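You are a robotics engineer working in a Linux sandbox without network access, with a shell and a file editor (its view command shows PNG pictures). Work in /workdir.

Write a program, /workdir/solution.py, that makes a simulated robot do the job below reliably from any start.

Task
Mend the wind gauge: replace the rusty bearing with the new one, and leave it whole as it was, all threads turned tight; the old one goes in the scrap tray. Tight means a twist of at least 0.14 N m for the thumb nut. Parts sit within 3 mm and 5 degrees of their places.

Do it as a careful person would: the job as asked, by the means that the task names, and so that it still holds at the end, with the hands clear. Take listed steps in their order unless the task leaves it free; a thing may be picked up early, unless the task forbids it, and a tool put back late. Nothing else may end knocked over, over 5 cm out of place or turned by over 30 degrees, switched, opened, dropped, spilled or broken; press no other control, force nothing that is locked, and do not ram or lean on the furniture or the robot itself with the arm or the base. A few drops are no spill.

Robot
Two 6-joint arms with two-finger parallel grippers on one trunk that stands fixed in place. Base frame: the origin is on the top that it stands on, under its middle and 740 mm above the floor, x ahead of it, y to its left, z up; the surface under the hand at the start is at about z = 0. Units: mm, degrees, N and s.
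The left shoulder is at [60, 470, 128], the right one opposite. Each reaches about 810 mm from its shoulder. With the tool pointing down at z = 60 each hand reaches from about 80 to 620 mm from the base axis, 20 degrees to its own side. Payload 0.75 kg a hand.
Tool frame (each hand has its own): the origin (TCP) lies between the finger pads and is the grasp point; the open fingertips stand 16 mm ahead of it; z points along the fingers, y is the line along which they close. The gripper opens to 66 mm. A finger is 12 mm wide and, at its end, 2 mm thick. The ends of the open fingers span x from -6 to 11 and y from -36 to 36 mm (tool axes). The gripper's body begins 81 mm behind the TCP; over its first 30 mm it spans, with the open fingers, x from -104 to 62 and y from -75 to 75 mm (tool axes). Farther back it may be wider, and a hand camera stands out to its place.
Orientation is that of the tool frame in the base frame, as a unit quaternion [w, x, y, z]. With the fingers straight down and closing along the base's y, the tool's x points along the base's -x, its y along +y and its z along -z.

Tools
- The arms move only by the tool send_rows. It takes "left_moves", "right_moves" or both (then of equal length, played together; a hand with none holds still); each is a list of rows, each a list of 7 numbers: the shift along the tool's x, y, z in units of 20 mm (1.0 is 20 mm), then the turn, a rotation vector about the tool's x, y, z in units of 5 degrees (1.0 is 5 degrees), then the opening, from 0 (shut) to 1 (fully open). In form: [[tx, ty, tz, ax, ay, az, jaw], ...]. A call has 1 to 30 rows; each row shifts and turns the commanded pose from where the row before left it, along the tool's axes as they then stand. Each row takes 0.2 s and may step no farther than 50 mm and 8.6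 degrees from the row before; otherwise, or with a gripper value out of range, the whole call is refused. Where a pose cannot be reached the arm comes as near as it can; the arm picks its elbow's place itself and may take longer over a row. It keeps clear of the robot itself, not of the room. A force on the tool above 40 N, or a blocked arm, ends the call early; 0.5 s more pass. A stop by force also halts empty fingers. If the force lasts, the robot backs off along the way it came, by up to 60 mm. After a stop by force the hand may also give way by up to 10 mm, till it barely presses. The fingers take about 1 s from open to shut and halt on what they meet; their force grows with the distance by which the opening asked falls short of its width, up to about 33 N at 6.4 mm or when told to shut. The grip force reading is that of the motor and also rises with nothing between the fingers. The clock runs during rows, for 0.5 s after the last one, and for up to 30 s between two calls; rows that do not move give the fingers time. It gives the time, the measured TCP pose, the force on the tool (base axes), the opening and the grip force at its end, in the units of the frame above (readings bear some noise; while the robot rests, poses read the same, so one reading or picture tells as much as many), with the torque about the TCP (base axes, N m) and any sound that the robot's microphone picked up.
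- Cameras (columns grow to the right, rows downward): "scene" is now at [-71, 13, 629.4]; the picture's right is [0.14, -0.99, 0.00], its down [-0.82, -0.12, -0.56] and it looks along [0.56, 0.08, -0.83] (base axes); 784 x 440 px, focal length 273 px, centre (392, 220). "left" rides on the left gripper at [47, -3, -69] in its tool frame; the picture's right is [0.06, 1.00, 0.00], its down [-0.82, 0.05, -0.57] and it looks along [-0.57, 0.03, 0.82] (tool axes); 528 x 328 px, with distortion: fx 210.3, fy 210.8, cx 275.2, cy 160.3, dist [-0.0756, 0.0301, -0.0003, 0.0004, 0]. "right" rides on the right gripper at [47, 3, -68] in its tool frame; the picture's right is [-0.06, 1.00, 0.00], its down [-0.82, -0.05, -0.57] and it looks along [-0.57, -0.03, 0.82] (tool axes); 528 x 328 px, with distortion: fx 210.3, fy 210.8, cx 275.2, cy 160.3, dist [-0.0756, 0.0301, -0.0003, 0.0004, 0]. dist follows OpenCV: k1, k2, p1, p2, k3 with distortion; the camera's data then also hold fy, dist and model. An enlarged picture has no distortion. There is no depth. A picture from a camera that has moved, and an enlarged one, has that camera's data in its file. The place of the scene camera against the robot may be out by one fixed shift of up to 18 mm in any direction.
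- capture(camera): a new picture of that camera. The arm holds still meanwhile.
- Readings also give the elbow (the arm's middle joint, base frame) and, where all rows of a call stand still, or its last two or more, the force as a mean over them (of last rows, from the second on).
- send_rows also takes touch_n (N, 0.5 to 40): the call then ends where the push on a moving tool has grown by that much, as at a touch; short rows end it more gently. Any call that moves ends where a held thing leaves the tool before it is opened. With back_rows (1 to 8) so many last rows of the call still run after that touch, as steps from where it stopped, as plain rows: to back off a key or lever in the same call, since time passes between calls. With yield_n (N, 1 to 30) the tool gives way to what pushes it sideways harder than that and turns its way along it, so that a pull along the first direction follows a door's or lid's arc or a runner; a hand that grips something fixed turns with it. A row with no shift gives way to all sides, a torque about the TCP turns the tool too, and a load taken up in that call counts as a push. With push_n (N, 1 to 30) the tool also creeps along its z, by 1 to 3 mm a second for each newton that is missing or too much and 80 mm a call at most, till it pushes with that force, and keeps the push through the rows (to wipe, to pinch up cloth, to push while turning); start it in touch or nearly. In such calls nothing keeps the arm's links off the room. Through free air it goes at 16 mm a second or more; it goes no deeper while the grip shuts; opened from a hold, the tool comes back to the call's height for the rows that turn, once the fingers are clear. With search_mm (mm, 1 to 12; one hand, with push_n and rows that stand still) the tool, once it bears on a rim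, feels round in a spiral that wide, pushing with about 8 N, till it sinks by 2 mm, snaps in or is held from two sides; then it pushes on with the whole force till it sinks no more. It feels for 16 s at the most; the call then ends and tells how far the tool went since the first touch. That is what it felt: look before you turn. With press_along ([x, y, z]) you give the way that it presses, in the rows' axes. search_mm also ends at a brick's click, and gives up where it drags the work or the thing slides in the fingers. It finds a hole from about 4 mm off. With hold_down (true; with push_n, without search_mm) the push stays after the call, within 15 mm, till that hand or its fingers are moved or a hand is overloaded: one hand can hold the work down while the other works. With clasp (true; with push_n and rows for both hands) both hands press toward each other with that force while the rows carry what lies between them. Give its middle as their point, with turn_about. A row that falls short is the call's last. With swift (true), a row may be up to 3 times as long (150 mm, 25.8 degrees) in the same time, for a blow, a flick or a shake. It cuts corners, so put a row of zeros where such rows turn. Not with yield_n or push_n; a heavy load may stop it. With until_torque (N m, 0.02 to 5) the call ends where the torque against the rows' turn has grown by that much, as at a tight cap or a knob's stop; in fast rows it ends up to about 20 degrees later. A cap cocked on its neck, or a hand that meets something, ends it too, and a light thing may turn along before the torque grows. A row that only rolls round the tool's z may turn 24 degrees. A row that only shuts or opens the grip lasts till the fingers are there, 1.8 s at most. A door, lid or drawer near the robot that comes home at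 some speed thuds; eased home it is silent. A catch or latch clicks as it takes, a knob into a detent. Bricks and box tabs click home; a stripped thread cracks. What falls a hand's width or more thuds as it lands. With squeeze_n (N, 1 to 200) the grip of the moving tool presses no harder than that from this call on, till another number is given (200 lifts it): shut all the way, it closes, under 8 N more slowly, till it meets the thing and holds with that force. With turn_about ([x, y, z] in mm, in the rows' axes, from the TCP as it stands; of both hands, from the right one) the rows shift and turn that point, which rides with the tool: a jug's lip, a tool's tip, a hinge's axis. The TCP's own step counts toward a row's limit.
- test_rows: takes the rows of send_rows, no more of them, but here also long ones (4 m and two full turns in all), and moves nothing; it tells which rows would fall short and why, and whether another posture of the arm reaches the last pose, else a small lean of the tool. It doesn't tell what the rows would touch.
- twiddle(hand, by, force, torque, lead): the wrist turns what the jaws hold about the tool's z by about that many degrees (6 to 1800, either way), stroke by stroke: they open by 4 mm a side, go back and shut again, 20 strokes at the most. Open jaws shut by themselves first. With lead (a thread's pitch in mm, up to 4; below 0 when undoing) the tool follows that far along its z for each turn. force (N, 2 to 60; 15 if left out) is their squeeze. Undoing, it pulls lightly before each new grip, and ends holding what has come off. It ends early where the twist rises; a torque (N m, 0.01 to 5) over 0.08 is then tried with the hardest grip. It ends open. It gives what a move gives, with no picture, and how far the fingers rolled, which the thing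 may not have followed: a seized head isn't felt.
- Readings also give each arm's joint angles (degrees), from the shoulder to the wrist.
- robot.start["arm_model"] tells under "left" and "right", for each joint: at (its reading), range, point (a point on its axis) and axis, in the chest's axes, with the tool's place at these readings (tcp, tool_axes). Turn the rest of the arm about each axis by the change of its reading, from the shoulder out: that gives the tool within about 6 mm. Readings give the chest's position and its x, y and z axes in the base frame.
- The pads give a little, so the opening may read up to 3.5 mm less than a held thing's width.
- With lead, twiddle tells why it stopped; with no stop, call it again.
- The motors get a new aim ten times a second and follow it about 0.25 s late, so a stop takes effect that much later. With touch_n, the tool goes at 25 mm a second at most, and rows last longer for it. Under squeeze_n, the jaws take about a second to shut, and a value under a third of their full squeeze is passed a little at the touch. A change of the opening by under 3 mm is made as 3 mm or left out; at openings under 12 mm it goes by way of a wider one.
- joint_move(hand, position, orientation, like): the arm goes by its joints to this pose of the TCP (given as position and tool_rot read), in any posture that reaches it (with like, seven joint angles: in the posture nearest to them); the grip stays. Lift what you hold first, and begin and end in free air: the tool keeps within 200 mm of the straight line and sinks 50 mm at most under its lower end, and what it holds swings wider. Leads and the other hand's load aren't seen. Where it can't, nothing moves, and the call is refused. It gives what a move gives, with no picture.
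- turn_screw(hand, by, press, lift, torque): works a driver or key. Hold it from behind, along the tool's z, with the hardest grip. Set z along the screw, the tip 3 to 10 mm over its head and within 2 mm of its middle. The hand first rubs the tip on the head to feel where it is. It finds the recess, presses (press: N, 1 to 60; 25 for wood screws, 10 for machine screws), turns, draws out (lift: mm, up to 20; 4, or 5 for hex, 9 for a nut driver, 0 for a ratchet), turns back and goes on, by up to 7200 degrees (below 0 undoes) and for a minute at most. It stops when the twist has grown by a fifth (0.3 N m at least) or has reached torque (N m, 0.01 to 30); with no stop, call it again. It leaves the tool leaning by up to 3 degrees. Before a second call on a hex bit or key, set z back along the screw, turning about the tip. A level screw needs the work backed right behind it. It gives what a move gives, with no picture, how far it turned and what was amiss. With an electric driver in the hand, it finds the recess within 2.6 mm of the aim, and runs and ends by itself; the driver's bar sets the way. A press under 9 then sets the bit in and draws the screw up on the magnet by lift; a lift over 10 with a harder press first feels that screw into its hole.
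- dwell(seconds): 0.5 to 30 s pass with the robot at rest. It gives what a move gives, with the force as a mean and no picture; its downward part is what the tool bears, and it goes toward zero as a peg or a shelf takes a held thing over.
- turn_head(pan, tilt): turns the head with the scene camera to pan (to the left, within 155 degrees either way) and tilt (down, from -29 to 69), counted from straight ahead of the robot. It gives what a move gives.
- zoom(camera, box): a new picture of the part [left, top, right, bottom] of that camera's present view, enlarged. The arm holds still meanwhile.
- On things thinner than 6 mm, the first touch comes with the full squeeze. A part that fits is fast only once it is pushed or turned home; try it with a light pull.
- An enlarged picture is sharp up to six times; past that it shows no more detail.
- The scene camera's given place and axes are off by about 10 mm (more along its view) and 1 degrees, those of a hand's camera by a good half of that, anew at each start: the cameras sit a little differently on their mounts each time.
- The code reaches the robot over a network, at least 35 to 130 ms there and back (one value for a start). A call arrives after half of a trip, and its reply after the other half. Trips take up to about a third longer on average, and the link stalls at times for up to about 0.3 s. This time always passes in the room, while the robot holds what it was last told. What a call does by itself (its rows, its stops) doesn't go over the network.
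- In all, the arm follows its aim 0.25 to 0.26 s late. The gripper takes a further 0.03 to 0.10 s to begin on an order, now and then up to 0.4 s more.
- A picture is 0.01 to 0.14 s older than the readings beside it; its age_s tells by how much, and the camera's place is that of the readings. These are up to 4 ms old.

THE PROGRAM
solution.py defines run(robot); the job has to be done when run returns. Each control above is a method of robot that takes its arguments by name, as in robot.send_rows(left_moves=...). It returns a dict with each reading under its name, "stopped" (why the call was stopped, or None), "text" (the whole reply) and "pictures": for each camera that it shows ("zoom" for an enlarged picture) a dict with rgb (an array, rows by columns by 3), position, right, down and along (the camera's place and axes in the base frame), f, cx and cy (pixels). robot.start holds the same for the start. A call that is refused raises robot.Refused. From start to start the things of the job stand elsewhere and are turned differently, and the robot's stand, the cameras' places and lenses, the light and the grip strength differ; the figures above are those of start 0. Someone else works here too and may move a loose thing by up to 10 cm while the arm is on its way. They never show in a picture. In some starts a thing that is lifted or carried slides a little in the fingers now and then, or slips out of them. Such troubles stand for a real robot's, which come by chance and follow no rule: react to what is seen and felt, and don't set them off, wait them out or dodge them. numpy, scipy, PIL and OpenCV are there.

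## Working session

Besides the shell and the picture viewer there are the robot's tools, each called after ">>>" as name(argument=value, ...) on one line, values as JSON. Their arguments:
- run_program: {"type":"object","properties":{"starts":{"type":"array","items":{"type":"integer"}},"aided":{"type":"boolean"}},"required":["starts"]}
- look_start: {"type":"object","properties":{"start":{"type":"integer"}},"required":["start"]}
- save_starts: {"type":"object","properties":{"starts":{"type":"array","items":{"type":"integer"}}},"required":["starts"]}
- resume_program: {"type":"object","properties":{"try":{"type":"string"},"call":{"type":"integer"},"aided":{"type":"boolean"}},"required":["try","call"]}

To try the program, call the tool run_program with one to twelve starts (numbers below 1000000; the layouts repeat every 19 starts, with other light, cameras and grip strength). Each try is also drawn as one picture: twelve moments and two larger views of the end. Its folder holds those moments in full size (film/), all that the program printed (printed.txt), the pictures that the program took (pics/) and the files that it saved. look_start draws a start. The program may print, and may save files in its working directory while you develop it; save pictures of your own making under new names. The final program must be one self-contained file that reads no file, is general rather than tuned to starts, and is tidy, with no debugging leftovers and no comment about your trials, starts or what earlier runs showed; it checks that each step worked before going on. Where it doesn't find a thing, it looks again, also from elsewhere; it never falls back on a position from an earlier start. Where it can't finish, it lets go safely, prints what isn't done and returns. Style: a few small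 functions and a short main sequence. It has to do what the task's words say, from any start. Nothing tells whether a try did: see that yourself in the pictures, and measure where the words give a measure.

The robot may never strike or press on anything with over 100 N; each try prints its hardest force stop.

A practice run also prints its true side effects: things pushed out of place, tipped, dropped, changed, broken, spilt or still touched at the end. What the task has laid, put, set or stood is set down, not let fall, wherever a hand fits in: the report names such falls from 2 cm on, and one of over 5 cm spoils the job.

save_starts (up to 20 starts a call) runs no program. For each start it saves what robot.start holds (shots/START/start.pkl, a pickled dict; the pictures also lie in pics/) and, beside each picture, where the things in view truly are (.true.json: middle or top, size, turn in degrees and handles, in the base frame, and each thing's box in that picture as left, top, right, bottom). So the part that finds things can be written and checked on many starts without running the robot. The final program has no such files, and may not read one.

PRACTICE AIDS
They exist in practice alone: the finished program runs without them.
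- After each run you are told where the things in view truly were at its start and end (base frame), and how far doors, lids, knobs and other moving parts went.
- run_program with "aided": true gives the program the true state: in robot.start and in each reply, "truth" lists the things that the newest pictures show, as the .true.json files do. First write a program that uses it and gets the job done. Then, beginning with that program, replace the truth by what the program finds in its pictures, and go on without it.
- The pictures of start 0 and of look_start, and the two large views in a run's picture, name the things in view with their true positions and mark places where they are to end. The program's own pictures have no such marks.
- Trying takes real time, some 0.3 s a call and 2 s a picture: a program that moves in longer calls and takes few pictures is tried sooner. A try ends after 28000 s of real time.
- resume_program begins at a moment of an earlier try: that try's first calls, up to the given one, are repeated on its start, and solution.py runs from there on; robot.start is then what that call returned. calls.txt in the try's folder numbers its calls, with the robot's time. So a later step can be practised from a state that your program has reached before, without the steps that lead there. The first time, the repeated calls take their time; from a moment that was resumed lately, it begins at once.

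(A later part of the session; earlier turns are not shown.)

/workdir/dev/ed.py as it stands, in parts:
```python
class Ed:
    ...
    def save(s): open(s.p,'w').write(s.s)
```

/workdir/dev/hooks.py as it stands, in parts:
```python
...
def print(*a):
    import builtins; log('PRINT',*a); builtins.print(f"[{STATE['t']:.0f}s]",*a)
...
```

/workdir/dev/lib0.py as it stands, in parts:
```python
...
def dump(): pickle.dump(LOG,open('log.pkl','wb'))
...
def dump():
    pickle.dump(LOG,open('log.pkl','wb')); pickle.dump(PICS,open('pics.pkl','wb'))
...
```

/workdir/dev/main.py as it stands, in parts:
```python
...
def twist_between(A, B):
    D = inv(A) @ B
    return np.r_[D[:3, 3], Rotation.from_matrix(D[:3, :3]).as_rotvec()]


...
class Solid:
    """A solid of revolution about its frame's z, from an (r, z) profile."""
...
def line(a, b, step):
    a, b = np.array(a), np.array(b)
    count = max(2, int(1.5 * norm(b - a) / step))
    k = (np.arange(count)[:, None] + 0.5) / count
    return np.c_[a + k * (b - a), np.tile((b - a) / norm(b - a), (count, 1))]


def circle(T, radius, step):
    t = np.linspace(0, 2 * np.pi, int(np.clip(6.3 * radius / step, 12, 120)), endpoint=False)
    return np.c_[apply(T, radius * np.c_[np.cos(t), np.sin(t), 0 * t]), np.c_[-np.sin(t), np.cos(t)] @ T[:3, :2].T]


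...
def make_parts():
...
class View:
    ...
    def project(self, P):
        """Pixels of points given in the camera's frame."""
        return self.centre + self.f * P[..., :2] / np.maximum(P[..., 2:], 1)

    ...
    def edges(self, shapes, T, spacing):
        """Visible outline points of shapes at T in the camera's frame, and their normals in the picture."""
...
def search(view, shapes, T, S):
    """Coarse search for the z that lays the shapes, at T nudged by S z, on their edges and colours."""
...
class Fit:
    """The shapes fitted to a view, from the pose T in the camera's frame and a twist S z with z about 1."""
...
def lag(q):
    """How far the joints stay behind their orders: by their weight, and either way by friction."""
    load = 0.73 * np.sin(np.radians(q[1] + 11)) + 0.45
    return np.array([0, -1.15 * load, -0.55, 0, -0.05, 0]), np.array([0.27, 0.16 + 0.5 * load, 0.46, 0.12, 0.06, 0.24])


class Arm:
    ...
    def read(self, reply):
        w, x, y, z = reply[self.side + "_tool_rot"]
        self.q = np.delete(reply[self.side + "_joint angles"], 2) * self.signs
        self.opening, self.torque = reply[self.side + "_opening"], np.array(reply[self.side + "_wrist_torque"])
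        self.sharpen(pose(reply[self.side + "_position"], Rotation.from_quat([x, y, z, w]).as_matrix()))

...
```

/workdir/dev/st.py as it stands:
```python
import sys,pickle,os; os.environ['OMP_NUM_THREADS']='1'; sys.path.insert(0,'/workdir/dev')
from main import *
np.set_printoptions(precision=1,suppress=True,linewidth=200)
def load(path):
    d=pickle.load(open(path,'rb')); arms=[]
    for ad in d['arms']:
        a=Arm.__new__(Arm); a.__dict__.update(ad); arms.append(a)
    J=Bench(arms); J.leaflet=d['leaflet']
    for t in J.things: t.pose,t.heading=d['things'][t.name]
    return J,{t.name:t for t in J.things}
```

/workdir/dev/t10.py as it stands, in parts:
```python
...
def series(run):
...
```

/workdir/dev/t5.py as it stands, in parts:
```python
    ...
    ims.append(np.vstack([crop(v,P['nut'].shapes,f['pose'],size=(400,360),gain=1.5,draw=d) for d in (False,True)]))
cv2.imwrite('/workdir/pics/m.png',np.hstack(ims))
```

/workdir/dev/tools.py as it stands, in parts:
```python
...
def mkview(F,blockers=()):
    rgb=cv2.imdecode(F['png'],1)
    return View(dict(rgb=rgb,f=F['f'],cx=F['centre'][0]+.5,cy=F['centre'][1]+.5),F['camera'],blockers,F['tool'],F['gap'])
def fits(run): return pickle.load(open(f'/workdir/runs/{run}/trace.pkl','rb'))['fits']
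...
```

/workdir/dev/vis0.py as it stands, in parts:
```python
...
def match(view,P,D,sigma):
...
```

>>> run_program(starts=[52,55])

```text
start 52: the program ran to its end; ended at 461 s after 248 calls; force stops 0; side effects: none; picture: runs/024_start52/film.png
truly, at the start (base frame, mm): new bearing middle [103.0, 301.0, 7.0], turned -24.0 degrees; wind vane middle [326.0, 66.0, 97.0], turned -90.0 degrees; long spacer middle [326.0, 60.0, 114.0], turned -90.0 degrees; brass bush middle [326.0, 60.0, 136.0], turned -90.0 degrees; cup rotor middle [324.0, 45.0, 162.0], turned -90.0 degrees; rain hood middle [326.0, 60.0, 174.0], turned -90.0 degrees; thumb nut middle [326.0, 60.0, 192.0], turned -90.0 degrees; rusty bearing middle [326.0, 60.0, 67.0], turned -90.0 degrees; scrap tray top [276.0, -270.0, 4.0], turned -90.0 degrees; scrap tray middle [276.0, -270.0, 15.0], turned -90.0 degrees
truly, at the end (base frame, mm): new bearing middle [103.0, 301.0, 7.0], turned -24.0 degrees; wind vane middle [326.0, 66.0, 97.0], turned -90.0 degrees; long spacer middle [326.0, 60.0, 114.0], turned -90.0 degrees; brass bush middle [326.0, 60.0, 136.0], turned -90.0 degrees; cup rotor middle [324.0, 45.0, 162.0], turned -90.0 degrees; rain hood middle [326.0, 60.0, 174.0], turned -90.0 degrees; thumb nut middle [326.0, 60.0, 192.0], turned -90.0 degrees; rusty bearing middle [326.0, 60.0, 67.0], turned -90.0 degrees; scrap tray top [276.0, -270.0, 4.0], turned -90.0 degrees; leaflet middle [522.0, 489.0, 133.0], turned -97.0 degrees; scrap tray middle [276.0, -270.0, 15.0], turned -90.0 degrees
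no left A
left B 1 rms xy 0.98 z 1.42 fr [-0.01  0.08  0.12  0.   -0.02  0.06]
left B 3 rms xy 1.13 z 1.0 fr [-0.01  0.08  0.12  0.   -0.02  0.06]
left B 5 rms xy 1.14 z 1.4 fr [-0.01  0.08  0.12  0.   -0.02  0.06]
left B 8 rms xy 1.21 z 1.65 fr [-0.01  0.08  0.12  0.   -0.02  0.06]
no left C
left D 1 rms xy 1.5 z 2.93 fr [ 0.02  0.06  0.07  0.03 -0.07  0.12]
left D 3 rms xy 1.68 z 1.85 fr [ 0.02  0.06 -0.12  0.03 -0.07  0.12]
left D 5 rms xy 1.4 z 2.57 fr [ 0.02  0.06 -0.03  0.03 -0.05  0.12]
left D 8 rms xy 1.16 z 1.56 fr [ 0.02 -0.   -0.12  0.03 -0.14  0.12]
right A 1 rms xy 0.88 z 1.12 fr [ 0.01  0.06 -0.    0.    0.06  0.  ]
right A 3 rms xy 1.25 z 2.03 fr [0.01 0.06 0.15 0.   0.06 0.  ]
right A 5 rms xy 0.95 z 1.38 fr [0.01 0.06 0.3  0.   0.05 0.  ]
right A 8 rms xy 1.41 z 1.84 fr [0.01 0.1  0.19 0.   0.17 0.  ]
right D 1 rms xy 1.08 z 1.68 fr [-0.05  0.11  0.18  0.04  0.15  0.07]
right D 3 rms xy 1.56 z 1.84 fr [-0.05  0.11  0.13  0.04  0.15  0.07]
right D 5 rms xy 1.62 z 1.73 fr [-0.05  0.11  0.06  0.04  0.15  0.07]
right D 8 rms xy 1.23 z 1.42 fr [-0.05  0.11  0.13  0.04  0.17  0.07]

start 55: the program ran to its end; ended at 441 s after 248 calls; force stops 0; side effects: none; picture: runs/024_start55/film.png
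truly, at the start (base frame, mm): new bearing middle [181.0, 255.0, 7.0], turned -31.0 degrees; wind vane middle [276.0, 116.0, 97.0], turned -90.0 degrees; long spacer middle [276.0, 110.0, 114.0], turned -90.0 degrees; brass bush middle [276.0, 110.0, 136.0], turned -90.0 degrees; cup rotor middle [274.0, 95.0, 162.0], turned -90.0 degrees; rain hood middle [276.0, 110.0, 174.0], turned -90.0 degrees; thumb nut middle [276.0, 110.0, 192.0], turned -90.0 degrees; rusty bearing middle [276.0, 110.0, 67.0], turned -90.0 degrees; scrap tray top [226.0, -220.0, 4.0], turned -90.0 degrees; leaflet middle [506.0, 390.0, 133.0], turned -91.0 degrees; scrap tray middle [226.0, -220.0, 15.0], turned -90.0 degrees
truly, at the end (base frame, mm): new bearing middle [181.0, 255.0, 7.0], turned -31.0 degrees; wind vane middle [276.0, 116.0, 97.0], turned -90.0 degrees; long spacer middle [276.0, 110.0, 114.0], turned -90.0 degrees; brass bush middle [276.0, 110.0, 136.0], turned -90.0 degrees; cup rotor middle [274.0, 95.0, 162.0], turned -90.0 degrees; rain hood middle [276.0, 110.0, 174.0], turned -90.0 degrees; thumb nut middle [276.0, 110.0, 192.0], turned -90.0 degrees; rusty bearing middle [276.0, 110.0, 67.0], turned -90.0 degrees; scrap tray top [226.0, -220.0, 4.0], turned -90.0 degrees; leaflet middle [506.0, 390.0, 133.0], turned -91.0 degrees; scrap tray middle [226.0, -220.0, 15.0], turned -90.0 degrees
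no left A
left B 1 rms xy 1.13 z 1.11 fr [ 0.03 -0.03  0.04 -0.02 -0.02 -0.01]
left B 3 rms xy 0.92 z 1.56 fr [ 0.03 -0.03  0.04 -0.02 -0.02 -0.01]
left B 5 rms xy 0.99 z 1.41 fr [ 0.03 -0.03  0.04 -0.02 -0.02 -0.01]
left B 8 rms xy 1.06 z 1.45 fr [ 0.03 -0.03  0.04 -0.02 -0.02 -0.01]
no left C
left D 1 rms xy 1.23 z 2.89 fr [-0.01 -0.05  0.04 -0.02 -0.01 -0.05]
left D 3 rms xy 1.33 z 3.45 fr [-0.01 -0.05 -0.15 -0.02 -0.01 -0.05]
left D 5 rms xy 0.88 z 1.48 fr [-0.01 -0.05  0.03 -0.02 -0.01 -0.05]
left D 8 rms xy 1.09 z 2.61 fr [-0.01 -0.15 -0.15 -0.02 -0.05 -0.05]
right A 1 rms xy 0.82 z 1.75 fr [ 0.01 -0.08 -0.14  0.   -0.13  0.04]
right A 3 rms xy 0.98 z 1.99 fr [ 0.01  0.   -0.15  0.   -0.05  0.04]
right A 5 rms xy 1.38 z 2.29 fr [ 0.01  0.   -0.08  0.   -0.05  0.04]
right A 8 rms xy 1.32 z 1.87 fr [ 0.01  0.04 -0.15  0.   -0.09  0.04]
right D 1 rms xy 1.34 z 2.24 fr [ 0.    0.14  0.03  0.02 -0.14  0.09]
right D 3 rms xy 1.34 z 1.85 fr [ 0.    0.14 -0.13  0.02 -0.14  0.09]
right D 5 rms xy 1.31 z 1.1 fr [ 0.    0.14 -0.1   0.02 -0.14  0.09]
right D 8 rms xy 1.68 z 0.89 fr [ 0.    0.14 -0.11  0.02 -0.14  0.09]
```

```bash
cd /workdir/dev && cat > t11.py <<'E'
from t10 import *
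import re
D=[]
for run in sorted(glob.glob('/workdir/runs/023_*')):
    lg=open(run+'/log.txt').read().split('\n')
    free=set(); prev=None
    for l in lg:
        m=re.match(r'\[\d+s c(\d+)\]\s+move (\w) (\[.*?\]) miss',l)
        if m:
            if prev==m.group(3): free.add(int(m.group(1)))
            prev=m.group(3)
    for side,rec in series(run).items():
        for p,r in zip(rec,rec[1:]):
            if r['n'] in free and r['seg']==0 and p['n']==r['n']-1: D.append((int(run[-2:]),side=='left',r['n'],*r['q'],*(p['c']-p['q']),*r['dc'],*r['dq']))
D=np.array(D); np.save('/tmp/D.npy',D); print(D.shape)
E
python3 t11.py && cat > t12.py <<'E'
from st import *
D=np.load('/tmp/D.npy'); q,e0,dc,dq=D[:,3:9],D[:,9:15],D[:,15:21],D[:,21:27]
sag=np.array([lag(x)[0] for x in q]); fr=np.array([lag(x)[1] for x in q])
im=np.full((800,1500,3),255,np.uint8)
for j in range(6):
    x=e0[:,j]+dc[:,j]-sag[:,j]; y=dq[:,j]; ox,oy=250+500*(j%3),200+400*(j//3); s=100 if j in (1,2) else 150
    for k in range(-2,3):
        cv2.line(im,(ox-240,oy-int(k*s)),(ox+240,oy-int(k*s)),(200,200,200)); cv2.line(im,(ox+int(k*s),oy-190),(ox+int(k*s),oy+190),(200,200,200))
    f=np.median(fr[:,j])
    for sg in (1,-1): cv2.line(im,(ox+int(sg*f*s),oy),(ox+int(sg*(f+1.2)*s),oy-int(sg*1.2*s)),(0,180,0))
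    for a,b,d in zip(x,y,dc[:,j]):
        if abs(a*s)<245 and abs(b*s)<195: cv2.circle(im,(ox+int(a*s),oy-int(b*s)),1,(0,0,255) if d>0.03 else (255,0,0) if d<-0.03 else (0,0,0),-1)
    cv2.putText(im,f'j{j}',(ox-230,oy-170),0,0.8,(0,0,0))
cv2.imwrite('/workdir/pics/m.png',im)
E
python3 t12.py
```

```text
(1223, 27)
```

View /workdir/pics/m.png

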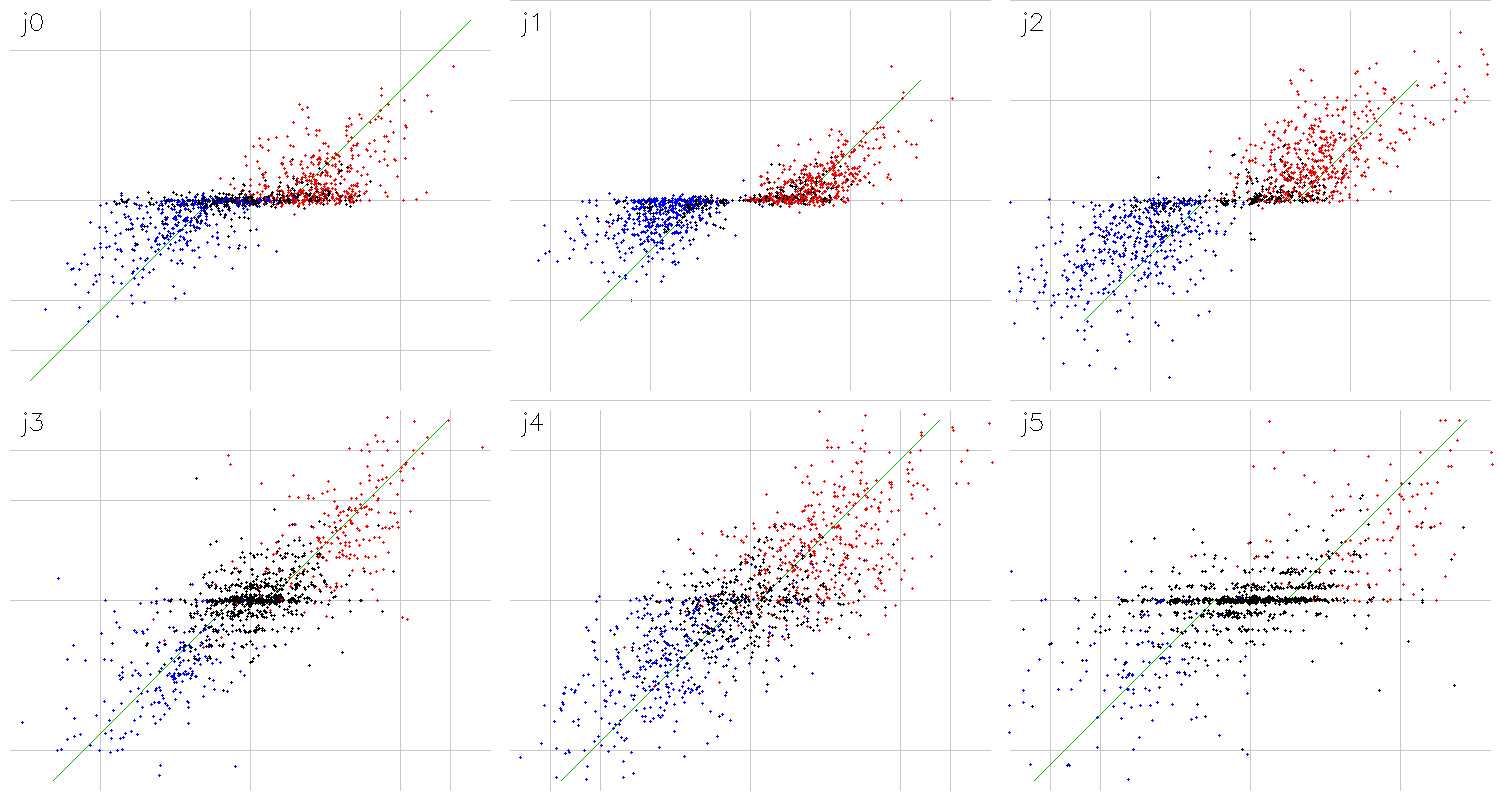

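```bash
cd /workdir && for r in runs/022_start{39,40,43,46,49} runs/023_*; do awk -v r=${r#runs/} '/> start_nut/{f=1} f&&/hold True/{h=$0; sub(/.*hold True/,"",h); h=substr(h,1,45)} f&&/> lower/{g=1;o=""} g&&/move/{s=$0; sub(/.*miss/,"",s); sub(/deg.*/,"",s); o=o s} g&&/roll/{print r, h, o, "z", $6; g=0; f=0}' $r/log.txt; done; echo; grep -h -c "" /dev/null; for r in runs/023_*; do awk '/> thread_on/{f=1;n=0;o=""} f&&/hold True/{n=0;o=""} f&&/move/{n++} /> lower/{if(f)printf "%d ",n; f=0} END{print ""}' $r/log.txt; done
```

```text
022_start39  [-0.08 -0.25  0.17  2.62  0.89 -0.03] o 25.2  [-0.07 -0.04  2.93] 0.4 z 210.6
022_start40  [ 0.25 -1.17 -0.83  2.27  0.62  0.11] o 25.8  [-0.35 -0.27  2.78] 0.4 z 211.2
022_start43  [ 0.35 -0.92  2.5   2.64  0.79  0.37] o 25.7  [-0.72 -0.45  2.27] 0.5 z 206.0
022_start46  [ 1.26 -1.57 -2.38  1.44  0.86 -0.03] o 25.3  [-0.62  0.15  1.17] 0.2 [-0.71  0.14  5.05] 0.5 z 209.9
022_start49  [-0.27  0.49  0.22  3.43  0.94  0.21] o 26.0  [-0.24 -0.49  2.7 ] 0.4 z 208.5
023_start50  [-3.19  3.74 -0.52  2.42  2.18 -0.21] o 26.2  [ 2.12 -1.03  6.89] 1.2 z 211.7
023_start51  [ 1.21 -3.47 -0.69  2.51  0.08  0.2 ] o 25.2  [-0.19 -0.33  2.2 ] 0.3 z 210.1
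023_start52  [-0.56  0.61 -0.2   2.19  1.9   0.41] o 25.2  [1.25 1.33 6.93] 1.0 z 215.4
023_start52  [-2.12  5.68 -1.93  3.35  1.18 -0.56] o 24.8  [-0.83 -0.68  2.86] 0.7 z 213.2
023_start53  [-0.92  1.11 -0.19  2.24  2.55 -0.02] o 25.3  [ 0.33 -0.66  3.27] 0.7 z 211.2
023_start54  [-0.01 -0.13  0.08  1.87  0.5  -0.2 ] o 25.2  [-0.1  -1.03  2.24] 0.7 z 210.0
023_start55  [-0.15 -0.01 -0.41  1.93  1.98 -0.29] o 25.9  [-0.73 -0.37  4.83] 1.0 z 212.9
023_start55  [-0.1   0.9  -0.96  3.22  0.42  0.17] o 24.8  [-0.17 -0.01  2.3 ] 0.2 z 211.3
023_start56  [ 1.08 -1.43  1.64  2.24  1.97  0.4 ] o 25.0  [ 0.18 -1.37  2.81] 0.5 z 208.9
023_start57  [ 0.7  -0.75  0.16  1.67  0.63 -0.15] o 25.6  [-1.1  -0.37  2.24] 0.3 z 208.7
023_start59  [-0.28  0.79 -0.15  3.61  1.25  0.09] o 25.8  [ 0.41 -1.27  3.23] 0.6 z 209.7
023_start60  [-0.24  0.54 -0.39  1.9   1.45 -0.19] o 26.9  [ 0.37 -0.8   4.25] 0.6 z 209.0
023_start62  [ 0.06  0.16  0.14  1.89  0.86 -0.04] o 26.6  [-0.78 -0.47  2.05] 0.9 z 209.9
023_start66  [ 0.02 -0.05  0.49 -1.5   1.11  0.02] o 26.7  [0.36 0.1  1.7 ] 0.3 [ 0.31 -0.06  5.59] 1.0 z 209.3

0
6 6 4 5 9 9 
5 4 9 9 9 4 
6 4 5 13 9 9 
4 9 4 6 4 8 
9 9 4 6 6 9 4 
8 9 9 6 5 5 
10 4 9 5 5 4 
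11 9 9 5 5 9 
5 9 8 9 9 4 
4 9 5 6 9 5 9 5 
9 4 5 10 4 10 
9 9 8 9 4 5 
```

```bash
cd /workdir && for r in 60 62 54; do echo $r; grep -E "plan|PRINT|====" runs/023_start$r/log.txt | grep -v ==== | cut -c1-100; done; for r in runs/023_*; do grep -h "real" $r/log.txt; done | cut -c1-70 | head -3
```

```text
60
[68s c42] plan left tilt 0 [219.09 112.28 184.  ] -> [140. 240.   0.] shunned 0 rest 0->0 cpu 0.3
[223s c133] plan left tilt 30 [219.09 112.28 166.  ] -> [410. -30.   0.] shunned 0 rest 0->0 cpu 0.4
[254s c159] plan left tilt 10 [219.28 111.33 143.1 ] -> [380.  60.   0.] shunned 0 rest 0->0 cpu 1.2
[285s c181] plan left tilt 25 [219.09 112.28 130.  ] -> [320. -60.   0.] shunned 0 rest 0->0 cpu 0.5
[317s c206] plan left tilt 25 [219.09 112.28  98.  ] -> [260. -90.   0.] shunned 0 rest 0->0 cpu 0.6
[350s c234] plan left tilt 30 [218.79 112.53  74.51] -> [140. -60.   0.] shunned 0 rest 0->0 cpu 1.5
[398s c263] plan right tilt 30 [219.09 112.28  60.  ] -> [ 170.77 -220.87    2.2 ] shunned 0 rest 0-
[446s c293] plan left tilt 30 [186.11 350.47   0.24] -> [219.09 112.28  60.  ] shunned 0 rest 0->0 c
[500s c336] plan left tilt 30 [139.56 -60.45  -1.34] -> [219.09 112.28  74.  ] shunned 0 rest 0->0 c
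[549s c375] plan left tilt 30 [218.98 112.27  73.64] -> [219.09 112.28  74.  ] shunned 0 rest 0->0 c
[588s c412] plan left tilt 30 [219.16 112.38  73.6 ] -> [219.09 112.28  74.  ] shunned 0 rest 0->0 c
[631s c444] plan right tilt 25 [261.62 -92.82  -1.21] -> [219.09 112.28  98.  ] shunned 0 rest 0->0 
[696s c493] plan left tilt 25 [320.45 -59.68  -1.7 ] -> [219.09 112.28 130.  ] shunned 0 rest 0->0 c
[747s c535] plan left tilt 10 [382.29  59.27  -0.57] -> [219.09 112.28 142.  ] shunned 0 rest 0->0 c
[807s c579] plan left tilt 30 [410.94 -31.56  -1.09] -> [219.09 112.28 166.  ] shunned 0 rest 0->0 c
[852s c616] plan left tilt 0 [140.02 239.42   1.34] -> [219.09 112.28 184.  ] shunned 0 rest 0->0 cp
[1063s c738] PRINT The wind gauge is mended.
62
[71s c41] plan left tilt 0 [227.68  63.97 184.  ] -> [170. 240.   0.] shunned 0 rest 0->0 cpu 0.4
[236s c127] plan right tilt 20 [227.68  63.97 166.  ] -> [ 410. -270.    0.] shunned 0 rest 0->0 cpu
[276s c151] plan left tilt 10 [228.05  62.88 142.69] -> [410. 150.   0.] shunned 0 rest 0->0 cpu 1.6
[326s c180] plan right tilt 15 [227.68  63.97 130.  ] -> [ 200. -120.    0.] shunned 0 rest 0->0 cpu
[367s c205] plan left tilt 15 [227.68  63.97  98.  ] -> [170. 180.   0.] shunned 0 rest 0->0 cpu 1.0
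[401s c231] plan left tilt 30 [227.47  64.13  74.41] -> [350. -30.   0.] shunned 0 rest 0->0 cpu 1.2
[446s c258] plan right tilt 30 [227.68  63.97  60.  ] -> [ 177.62 -268.98    1.47] shunned 0 rest 0-
[493s c289] plan left tilt 30 [ 56.92 282.61   1.13] -> [227.68  63.97  60.  ] shunned 3 rest 0->0 c
[551s c330] plan left tilt 30 [351.3  -34.14  -0.77] -> [227.68  63.97  74.  ] shunned 3 rest 0->0 c
[598s c368] plan left tilt 15 [170.54 178.59   0.46] -> [227.68  63.97  98.  ] shunned 3 rest 0->0 c
[648s c403] plan right tilt 15 [ 200.12 -118.01    0.06] -> [227.68  63.97 130.  ] shunned 0 rest 0-
[710s c446] plan left tilt 10 [409.15 149.97  -0.48] -> [227.68  63.97 142.  ] shunned 3 rest 0->0 c
[774s c481] plan right tilt 20 [ 410.97 -267.33    0.66] -> [227.68  63.97 166.  ] shunned 0 rest 0-
[839s c527] plan left tilt 0 [170.79 237.68   0.64] -> [227.68  63.97 184.  ] shunned 3 rest 0->0 cp
[1044s c635] PRINT The wind gauge is mended.
54
[80s c46] plan left tilt 0 [226.95  14.19 184.  ] -> [230. 210.   0.] shunned 0 rest 0->0 cpu 0.4
[250s c143] plan right tilt 10 [226.95  14.19 166.  ] -> [ 440. -360.    0.] shunned 0 rest 0->0 cpu
[280s c164] plan right tilt 10 [227.04  13.25 142.69] -> [ 350. -270.    0.] shunned 0 rest 0->0 cpu
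[320s c191] plan right tilt 15 [226.95  14.19 130.  ] -> [ 170. -150.    0.] shunned 0 rest 0->0 cpu
[354s c216] plan right tilt 15 [226.95  14.19  98.  ] -> [ 260. -150.    0.] shunned 0 rest 0->0 cpu
[385s c241] plan right tilt 30 [226.63  14.49  74.12] -> [380. -60.   0.] shunned 0 rest 0->0 cpu 1.
[418s c266] plan right tilt 30 [226.95  14.19  60.  ] -> [ 172.22 -317.64    1.5 ] shunned 0 rest 0-
[468s c299] plan left tilt 30 [131.15 262.19   0.79] -> [226.95  14.19  60.  ] shunned 0 rest 0->0 c
[486s c308] PRINT Starting over: the new bearing slipped out.
[500s c325] plan left tilt 30 [135.88 264.95   0.67] -> [226.95  14.19  60.  ] shunned 2 rest 0->0 c
[581s c366] plan right tilt 30 [380.34 -58.91   1.16] -> [226.95  14.19  74.  ] shunned 0 rest 0->0 
[629s c403] plan right tilt 30 [227.34  14.13  72.98] -> [226.95  14.19  74.  ] shunned 0 rest 0->0 
[664s c434] plan right tilt 15 [ 260.43 -147.65    1.55] -> [226.95  14.19  98.  ] shunned 0 rest 0-
[711s c473] plan right tilt 15 [ 171.07 -147.87    0.7 ] -> [226.95  14.19 130.  ] shunned 0 rest 0-
[756s c510] plan right tilt 10 [ 349.65 -268.91    1.42] -> [226.95  14.19 142.  ] shunned 0 rest 0-
[818s c555] plan right tilt 10 [ 442.31 -357.96    2.11] -> [226.95  14.19 166.  ] shunned 0 rest 0-
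[876s c589] plan left tilt 0 [230.96 209.41   0.86] -> [226.95  14.19 184.  ] shunned 2 rest 0->0 cp
[1082s c700] PRINT The wind gauge is mended.
[1022s c681] real 1556.3743560314178 cpu 127.591557299
[945s c598] real 1495.287759065628 cpu 122.369236767
[1118s c711] real 1701.1799232959747 cpu 151.582887116
```

```bash
cd /workdir && for r in runs/016* runs/018_start2[56] runs/019_start19 runs/020_start28 runs/021_start26 runs/023_start5[0-3]; do awk -v r=${r#runs/} '/==== nut/{f=1} /==== hood/{f=0} f&&/fit.* red /{q=$5} f&&/hold True/{h=$0; sub(/.*hold True/,"",h); print r, q, h}' $r/log.txt | sed -n '1p;3p;5p'; done; grep -E "orange|==== vane|hold|done vane" runs/023_start60/log.txt | awk '/==== vane home/{f=1} f' | grep -v blue | cut -c1-140 | head -30
```

```text
016_start10 q=0.63  [ 0.06 -0.56  0.68  1.27 -0.01  0.11] o 26.2 truth ([226.0, 61.0, 219.0], 139.0, 0)
016_start10 q=0.60  [ 0.03 -0.52 -2.51  2.73  0.24 -0.09] o 26.2 truth ([426.0, 213.0, 216.0], 25.0, 0)
016_start10 q=0.61  [ 0.05 -0.57 -2.58  2.94  0.28 -0.09] o 26.2 truth ([225.0, 61.0, 215.0], 139.0, 3)
016_start4 q=0.66  [ 0.01 -0.39  0.38  2.27  0.43 -0.14] o 26.2 truth ([276.0, 110.0, 220.0], 147.0, 1)
016_start4 q=0.70  [-0.03 -0.41  0.15  1.22  0.25 -0.12] o 26.0 truth ([380.0, 239.0, 222.0], 27.0, 0)
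016_start4 q=0.66  [-0.01 -0.45 -0.17  2.25  0.46 -0.12] o 26.0 truth ([275.0, 112.0, 214.0], 148.0, 3)
018_start25 q=0.63  [ 0.08 -0.12  1.29  1.65  0.39 -0.04] o 26.3 truth ([226.0, 162.0, 218.0], 143.0, 1)
018_start25 q=0.65  [ 0.01  0.1  -1.17  1.83  0.44 -0.24] o 25.8 truth ([289.0, 331.0, 219.0], 49.0, 0)
018_start25 q=0.67  [ 0.06 -0.04 -1.44  2.03  0.43 -0.24] o 25.8 truth ([226.0, 160.0, 214.0], 147.0, 2)
018_start26 q=0.60  [ 0.29 -1.71  0.38  2.05  0.2  -0.39] o 26.4 truth ([226.0, 59.0, 217.0], 136.0, 1)
018_start26 q=0.56  [ 0.09 -0.71 -0.61  2.52  0.6   0.04] o 25.9 truth ([386.0, 110.0, 218.0], 16.0, 0)
018_start26 q=0.60  [ 0.12 -0.75 -0.85  3.    0.58  0.04] o 25.9 truth ([226.0, 60.0, 213.0], 139.0, 3)
019_start19 q=0.63  [0.03 0.03 0.53 1.58 1.18 0.25] o 26.5 truth ([277.0, 159.0, 220.0], 148.0, 0)
019_start19 q=0.24  [ 0.13 -0.12 -0.31  0.58  0.61 -0.03] o 26.5 truth ([196.0, 27.0, 217.0], -26.0, 0)
019_start19 q=0.60  [ 0.26 -0.28 -0.92  1.17  1.06 -0.03] o 26.5 truth ([276.0, 160.0, 215.0], 149.0, 2)
020_start28 q=0.67  [ 1.66  1.43 -1.29  0.57 -0.92  0.09] o 25.8 truth ([327.0, -40.0, 219.0], 150.0, 0)
020_start28 q=0.70  [ 1.06  0.86  0.69 -0.04 -0.16  0.33] o 25.8 truth ([412.0, -336.0, 222.0], -38.0, 0)
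020_start28 q=0.63  [ 1.2   1.    0.55  0.17 -0.26  0.33] o 25.8 truth ([327.0, -39.0, 216.0], 150.0, 0)
021_start26 q=0.60  [ 0.25 -1.32 -0.36  2.01  0.29  0.01] o 26.6 truth ([226.0, 58.0, 219.0], 135.0, 0)
021_start26 q=0.59  [ 0.16 -0.51 -1.51  2.45  0.73  0.28] o 26.6 truth ([384.0, 111.0, 217.0], 11.0, 0)
021_start26 q=0.61  [ 0.22 -0.46 -1.5   2.54  0.48  0.27] o 26.6 truth ([227.0, 60.0, 214.0], 133.0, 3)
023_start50 q=0.73  [ 0.33 -0.6  -2.68  1.17  0.89  0.19] o 26.0 truth ([277.0, 110.0, 214.0], 149.0, 0)
023_start50 q=0.69  [-3.16  3.74 -0.5   2.06  2.09 -0.21] o 26.2 truth ([141.0, 202.0, 216.0], -33.0, 0)
023_start50 q=0.65  [-3.19  3.74 -0.52  2.42  2.18 -0.21] o 26.2 truth ([278.0, 110.0, 217.0], 149.0, 3)
023_start51 q=0.61  [ 0.91 -1.28  1.82  1.84  1.26 -0.  ] o 25.9 truth ([278.0, 162.0, 219.0], 149.0, 1)
023_start51 q=0.63  [ 1.04 -3.07 -0.46  3.04  0.57  0.2 ] o 24.8 truth ([285.0, 352.0, 216.0], 10.0, 0)
023_start51 q=0.63  [ 1.21 -3.47 -0.69  2.51  0.08  0.2 ] o 25.2 truth ([276.0, 161.0, 213.0], 157.0, 3)
023_start52 q=0.70  [ 0.2  -0.24  0.47  1.49  1.1   0.26] o 26.4 truth ([327.0, 59.0, 221.0], 148.0, 0)
023_start52 q=0.63  [-0.69  0.76  0.    2.07  1.85  0.41] o 25.2 truth ([263.0, 268.0, 217.0], 34.0, 0)
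023_start52 q=0.62  [-0.56  0.61 -0.2   2.19  1.9   0.41] o 25.2 truth ([326.0, 62.0, 212.0], 157.0, 4)
023_start53 q=0.64  [ 0.27 -0.43 -0.55  1.75  1.36  0.28] o 26.0 truth ([276.0, 111.0, 218.0], 147.0, 1)
023_start53 q=0.62  [-0.92  1.14 -0.09  1.81  2.14 -0.02] o 25.3 truth ([137.0, 213.0, 217.0], -10.0, 0)
023_start53 q=0.57  [-0.92  1.11 -0.19  2.24  2.55 -0.02] o 25.3 truth ([276.0, 111.0, 213.0], 162.0, 3)
[500s c334] ==== vane home
[509s c340]   fit77 orange+brass q=0.90 c=0.70 d=[ 0.16 -0.05 -0.58  0.    0.   -0.1 ] |z|=0.3
[511s c342]   fit78 orange+brass q=0.84 c=0.69 d=[ 0.12 -0.01 -0.3  -0.    0.   -0.08] |z|=0.2
[519s c346]   fit79 orange+brass q=0.81 c=0.58 d=[0.47 0.42 1.51 0.03 0.07 0.28] |z|=1.1
[519s c346] hold True [ 0.26  0.31  0.54 -0.16  0.04  0.22] o 29.9 truth ([158.0, -62.0, 230.0], -158.0, 0)
[523s c349]   fit80 orange+brass q=0.77 c=0.89 d=[-0.08 -0.02 -0.03 -0.07  0.19  0.28] |z|=0.1
[523s c349] hold True [ 0.18  0.29  0.51 -0.23  0.23  0.5 ] o 29.9 truth ([228.0, 117.0, 231.0], -89.0, 0)
[531s c359]   fit83 orange+brass q=0.79 c=0.88 d=[-0.03 -0.   -0.02 -0.02  0.02  0.1 ] |z|=0.1
[531s c359] hold True [ 0.15  0.29  0.49 -0.25  0.25  0.61] o 29.9 truth ([226.0, 117.0, 229.0], -90.0, 0)
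[549s c373]   fit85 orange+brass q=0.81 c=0.73 d=[ 0.01 -0.11 -0.36 -0.   -0.    4.57] |z|=1.2
[552s c378]   fit87 orange+brass q=0.86 c=0.76 d=[ 0.01 -0.24 -0.09  0.    0.   -0.04] |z|=0.4
[560s c383]   fit88 orange+brass q=0.80 c=0.90 d=[-0.5  -0.16 -0.68 -0.44  0.37  0.95] |z|=0.7
[560s c383] hold True [-0.62 -0.23 -0.   -0.38  0.44  0.82] o 29.6 truth ([224.0, 117.0, 229.0], -85.0, 0)
[562s c386]   fit89 orange+brass q=0.80 c=0.89 d=[-0.05  0.05 -0.01  0.    0.05  0.14] |z|=0.2
[562s c386] hold True [-0.68 -0.18 -0.01 -0.38  0.49  0.96] o 29.6 truth ([226.0, 116.0, 234.0], -90.0, 1)
[574s c400]   fit92 orange+brass q=0.79 c=0.89 d=[-0.03 -0.03  0.01 -0.01  0.04  0.15] |z|=0.1
[574s c400] hold True [-0.71 -0.21 -0.01 -0.39  0.53  1.12] o 29.6 truth ([226.0, 116.0, 230.0], -90.0, 0)
[588s c410]   fit94 orange+brass q=0.80 c=0.79 d=[-0.11  0.06 -0.4  -0.   -0.    3.78] |z|=1.0
[591s c415]   fit96 orange+brass q=0.85 c=0.77 d=[-0.02 -0.1   0.05  0.   -0.    0.03] |z|=0.2
[599s c419]   fit97 orange+brass q=0.79 c=0.91 d=[ 0.59  0.52  0.59 -0.34 -0.07  0.83] |z|=0.8
[599s c419] hold True [ 0.05  0.2   1.01 -0.06  0.01  0.48] o 29.9 truth ([225.0, 119.0, 228.0], -86.0, 0)
[600s c422]   fit98 orange+brass q=0.79 c=0.87 d=[-0.03  0.03 -0.   -0.04  0.01  0.05] |z|=0.1
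[600s c422] hold True [ 0.03  0.23  1.01 -0.1   0.01  0.53] o 29.9 truth ([224.0, 119.0, 228.0], -90.0, 1)
[605s c428]   fit101 orange+brass q=0.79 c=0.89 d=[-0.01 -0.02  0.   -0.01  0.04  0.09] |z|=0.0
[605s c428] hold True [ 0.01  0.2   1.01 -0.11  0.05  0.62] o 29.9 truth ([226.0, 117.0, 231.0], -90.0, 0)
[620s c439]   fit103 orange+brass q=0.83 c=0.84 d=[ 0.01  0.11 -0.62  0.    0.    0.1 ] |z|=0.6
[620s c439] done vane [219.2  112.27  73.38] -90.9 truth ([226.0, 116.0, 97.0], -90.0, 0)
[652s c457] hold True [ 0.66  0.79  0.25 -0.51  0.37 -0.12] o 20.4 truth ([268.0, -97.0, 214.0], -109.0, 1)
[654s c460] hold True [ 0.66  0.77  0.19 -0.47  0.35 -0.13] o 20.4 truth ([223.0, 110.0, 224.0], -69.0, 0)
[667s c474] hold True [ 0.66  0.8   0.17 -0.44  0.38 -0.13] o 20.1 truth ([226.0, 109.0, 222.0], -69.0, 1)
```

```bash
cd /workdir/dev && cat tools.py && cat > t13.py <<'E'
from st import *
from tools import *
ims=[]
for run,k in (('023_start52',149),('023_start52',160),('023_start53',None)):
    F=fits(run)
    if k is None: k=[f['k'] for f in F if f['name']=='red' and f['tool'] is not None and norm(f['pose'][:3,3])<110][0]
    f=F[k]; im=cv2.imdecode(f['png'],1)[:,:,::-1].copy(); v=mkview(f); nut=make_parts()[-1]
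    P,_=v.edges(nut.shapes,f['pose'],5); u=v.project(P); lo=np.maximum(u.min(0)-15,0).astype(int); hi=(u.max(0)+15).astype(int)
    s=3; c=cv2.resize(im[lo[1]:hi[1],lo[0]:hi[0]],None,fx=s,fy=s,interpolation=cv2.INTER_CUBIC); c=np.clip(255*(c/255)**0.7,0,255).astype(np.uint8)
    for p in u: cv2.circle(c,tuple(int(x) for x in ((p-lo+0.5)*s-0.5)),1,(0,255,0),-1)
    ims.append(cv2.resize(c,(600,int(600*c.shape[0]/c.shape[1]))))
h=max(i.shape[0] for i in ims); cv2.imwrite('/workdir/pics/m.png',np.hstack([np.pad(i,((0,h-i.shape[0]),(0,0),(0,0))) for i in ims]))
E
python3 t13.py
```

```text
import sys,pickle,os; sys.path.insert(0,'/workdir/dev')
import main
from main import *
np.set_printoptions(precision=2,suppress=True,linewidth=200)
def tw(A,B):
    x=twist_between(A,B); return np.r_[x[:3],np.degrees(x[3:])]
def mkview(F,blockers=()):
    rgb=cv2.imdecode(F['png'],1)
    return View(dict(rgb=rgb,f=F['f'],cx=F['centre'][0]+.5,cy=F['centre'][1]+.5),F['camera'],blockers,F['tool'],F['gap'])
def fits(run): return pickle.load(open(f'/workdir/runs/{run}/trace.pkl','rb'))['fits']
def refine(v,shapes,T,S):
    s=main.search; main.search=lambda v,sh,T,S:np.zeros(S.shape[1])
    try: return Fit(v,shapes,T,S)
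    finally: main.search=s
def crop(v,shapes,T,pts=None,size=(520,400),gain=1.0,draw=True,pad=10):
    u=v.project(apply(T,pts) if pts is not None else cloud(shapes,T)); u=np.clip(u,0,v.size); lo,hi=u.min(0)-pad,u.max(0)+pad
    k=min(size[0]/(hi-lo)[0],size[1]/(hi-lo)[1]); c=(lo+hi)/2; M=np.array([[k,0,size[0]/2-k*c[0]],[0,k,size[1]/2-k*c[1]]])
    im=cv2.warpAffine(np.clip(255*(v.rgb[:,:,::-1]/255.)**(1/gain),0,255).astype(np.uint8),M,size,flags=cv2.INTER_CUBIC)
    if draw:
        P,_=v.edges(shapes,T,8/k*1.0)
        for p in v.project(P)@M[:,:2].T+M[:,2]: cv2.circle(im,tuple(int(x) for x in np.rint(p*8)),7,(0,255,0),-1,cv2.LINE_AA,3)
    return im
def rectify(v,T,xr,zr,k=14,gain=1.):
    "picture on the upright plane through T's z axis that faces the camera"
    eye=inv(T)[:3,3]; a=np.array([-eye[1],eye[0],0])/norm(eye[:2])
    x,z=np.meshgrid(np.arange(*xr,1/k),np.arange(zr[1],zr[0],-1/k))
    im=cv2.remap(v.rgb[:,:,::-1].copy(),v.project(apply(T,x[...,None]*a+z[...,None]*[0,0,1])).astype(np.float32),None,cv2.INTER_CUBIC)
    im=(255*(im/255.)**(1/gain)).astype(np.uint8)
    for zz in range(int(zr[0]),int(zr[1]),2): y=int((zr[1]-zz)*k); cv2.line(im,(0,y),(12,y),(0,255,0)); cv2.putText(im,str(zz),(14,y+4),0,0.35,(0,255,0))
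    for xx in range(int(xr[0]),int(xr[1])): y=int((xx-xr[0])*k); cv2.line(im,(y,0),(y,12 if xx%5==0 else 5),(0,255,0))
    return im
```

View /workdir/pics/m.png

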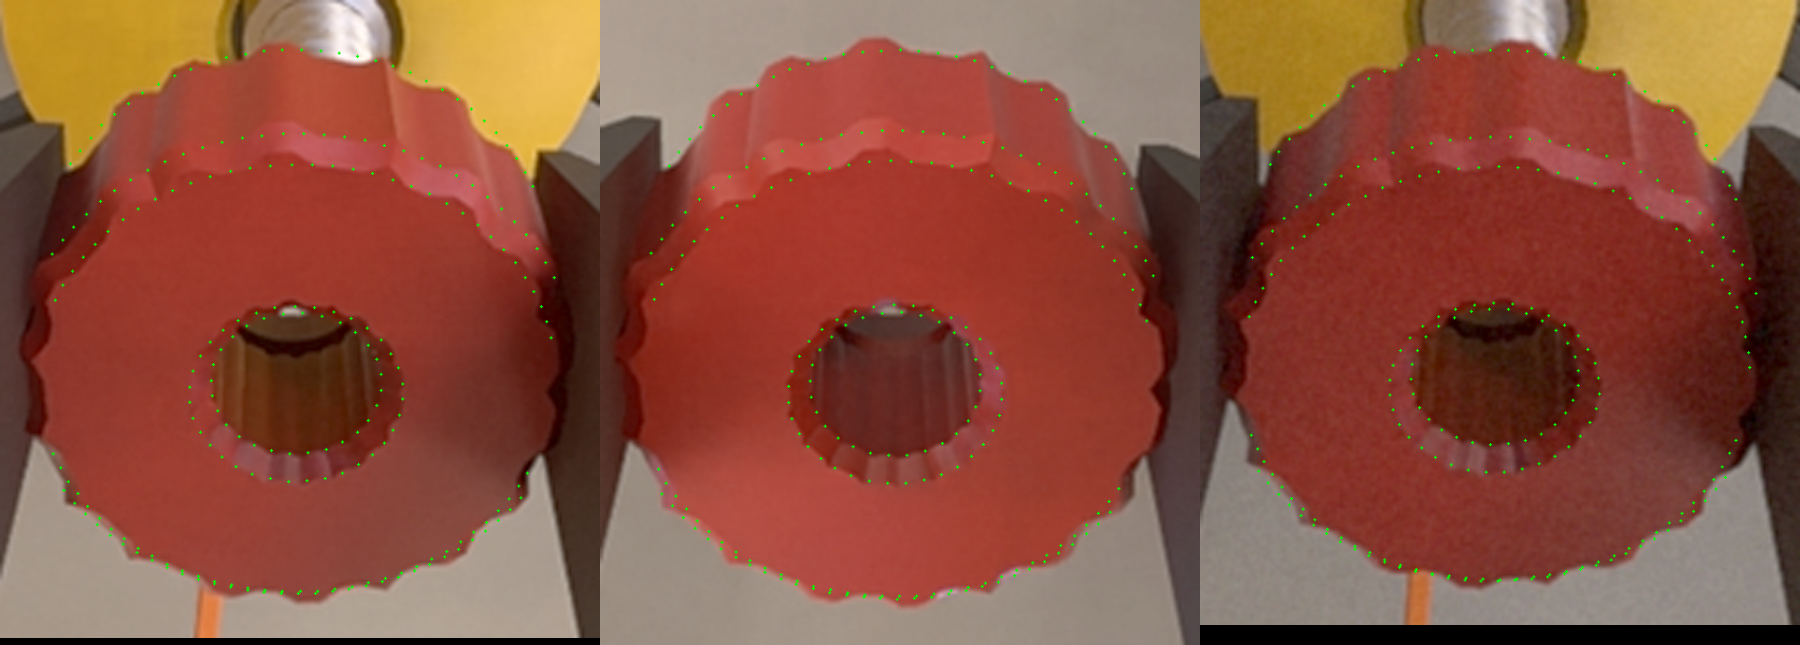

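```bash
cd /workdir/dev && cat > t14.py <<'E'
from st import *
from tools import *
import glob,re
S=[]
for run in sorted(glob.glob('/workdir/runs/02[23]_*')):
    name=run.split('/')[-1]; F=fits(name); lines=open(run+'/log.txt').read().split('\n'); want=False
    for l in lines:
        if '> lift' in l: want=True
        m=re.search(r'fit(\d+) (\S+) ',l)
        if m:
            if want and m.group(2)=='red': S.append((name,F[int(m.group(1))]))
            want=False
pickle.dump(S,open('/tmp/nutS.pkl','wb')); print(len(S))
E
python3 t14.py; cat > t15.py <<'E'
from st import *
from tools import *
S=pickle.load(open('/tmp/nutS.pkl','rb')); V=[mkview(f) for _,f in S]
def trial(prof,tag):
    sh=[Solid('red',prof)]; R=[]
    for (n,f),v in zip(S,V):
        T=f['T']; z=np.linalg.lstsq(f['S'],twist_between(T,f['pose']),rcond=None)[0]
        s=main.search; first=[True]
        def fake(v,sh,T,S_):
            r=z if first[0] else 0*z; first[0]=False; return r
        main.search=fake
        try: g=Fit(v,sh,T,f['S'])
        finally: main.search=s
        M=inv(f['tool']); a,b=M@T,M@g.pose
        R.append([np.degrees(b[0,2]-a[0,2]),np.degrees(b[1,2]-a[1,2]),np.degrees(b[0,2]),*(b-a)[:3,3],g.quality])
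    R=np.array(R); print(tag,'med',np.median(R,0),'mad',1.48*np.median(np.abs(R-np.median(R,0)),0),flush=True)
def prof(r=13.6,lo=6,c0=1,c1=1,top=17,b=4.2): return [(5.2,0),(9,0),(9,lo),(r-c0,lo),(r,lo+c0+1e-3),(r,top-c1),(r-c1,top),(b+1,top),(b,top-1),(b,1)]
for k in (dict(),dict(lo=5),dict(lo=5.5),dict(lo=6.5),dict(lo=7),dict(r=13.3),dict(r=13.9),dict(b=4.0),dict(b=4.4)): trial(prof(**k),k)
E
python3 t15.py
```

```text
40
{} med [-1.69 -0.05 -1.82 -0.46 -0.04 -0.2   0.63] mad [0.66 0.09 0.78 0.39 0.08 0.5  0.04]
{'lo': 5} med [-1.68 -0.02 -1.83 -0.51 -0.04 -0.22  0.62] mad [0.66 0.1  0.64 0.38 0.09 0.6  0.05]
{'lo': 5.5} med [-1.67 -0.04 -1.87 -0.47 -0.04 -0.22  0.64] mad [0.71 0.09 0.77 0.44 0.08 0.45 0.05]
{'lo': 6.5} med [-1.65 -0.05 -1.69 -0.41 -0.02 -0.28  0.64] mad [0.68 0.08 0.72 0.39 0.07 0.48 0.04]
{'lo': 7} med [-1.54 -0.05 -1.61 -0.36 -0.03 -0.37  0.63] mad [0.69 0.07 0.8  0.44 0.06 0.46 0.04]
{'r': 13.3} med [-0.93 -0.05 -0.93 -0.48 -0.04 -0.51  0.58] mad [0.37 0.07 0.42 0.44 0.08 0.51 0.05]
{'r': 13.9} med [-1.45 -0.06 -1.47 -0.55 -0.06 -0.08  0.6 ] mad [0.43 0.11 0.65 0.48 0.1  0.57 0.04]
{'b': 4.0} med [-1.19  0.04 -1.34 -0.56  0.03 -0.41  0.61] mad [0.64 0.12 0.75 0.51 0.12 0.32 0.04]
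{'b': 4.4} med [-1.44  0.1  -1.6  -0.52  0.04 -0.06  0.58] mad [0.6  0.14 0.59 0.47 0.11 0.51 0.03]
```

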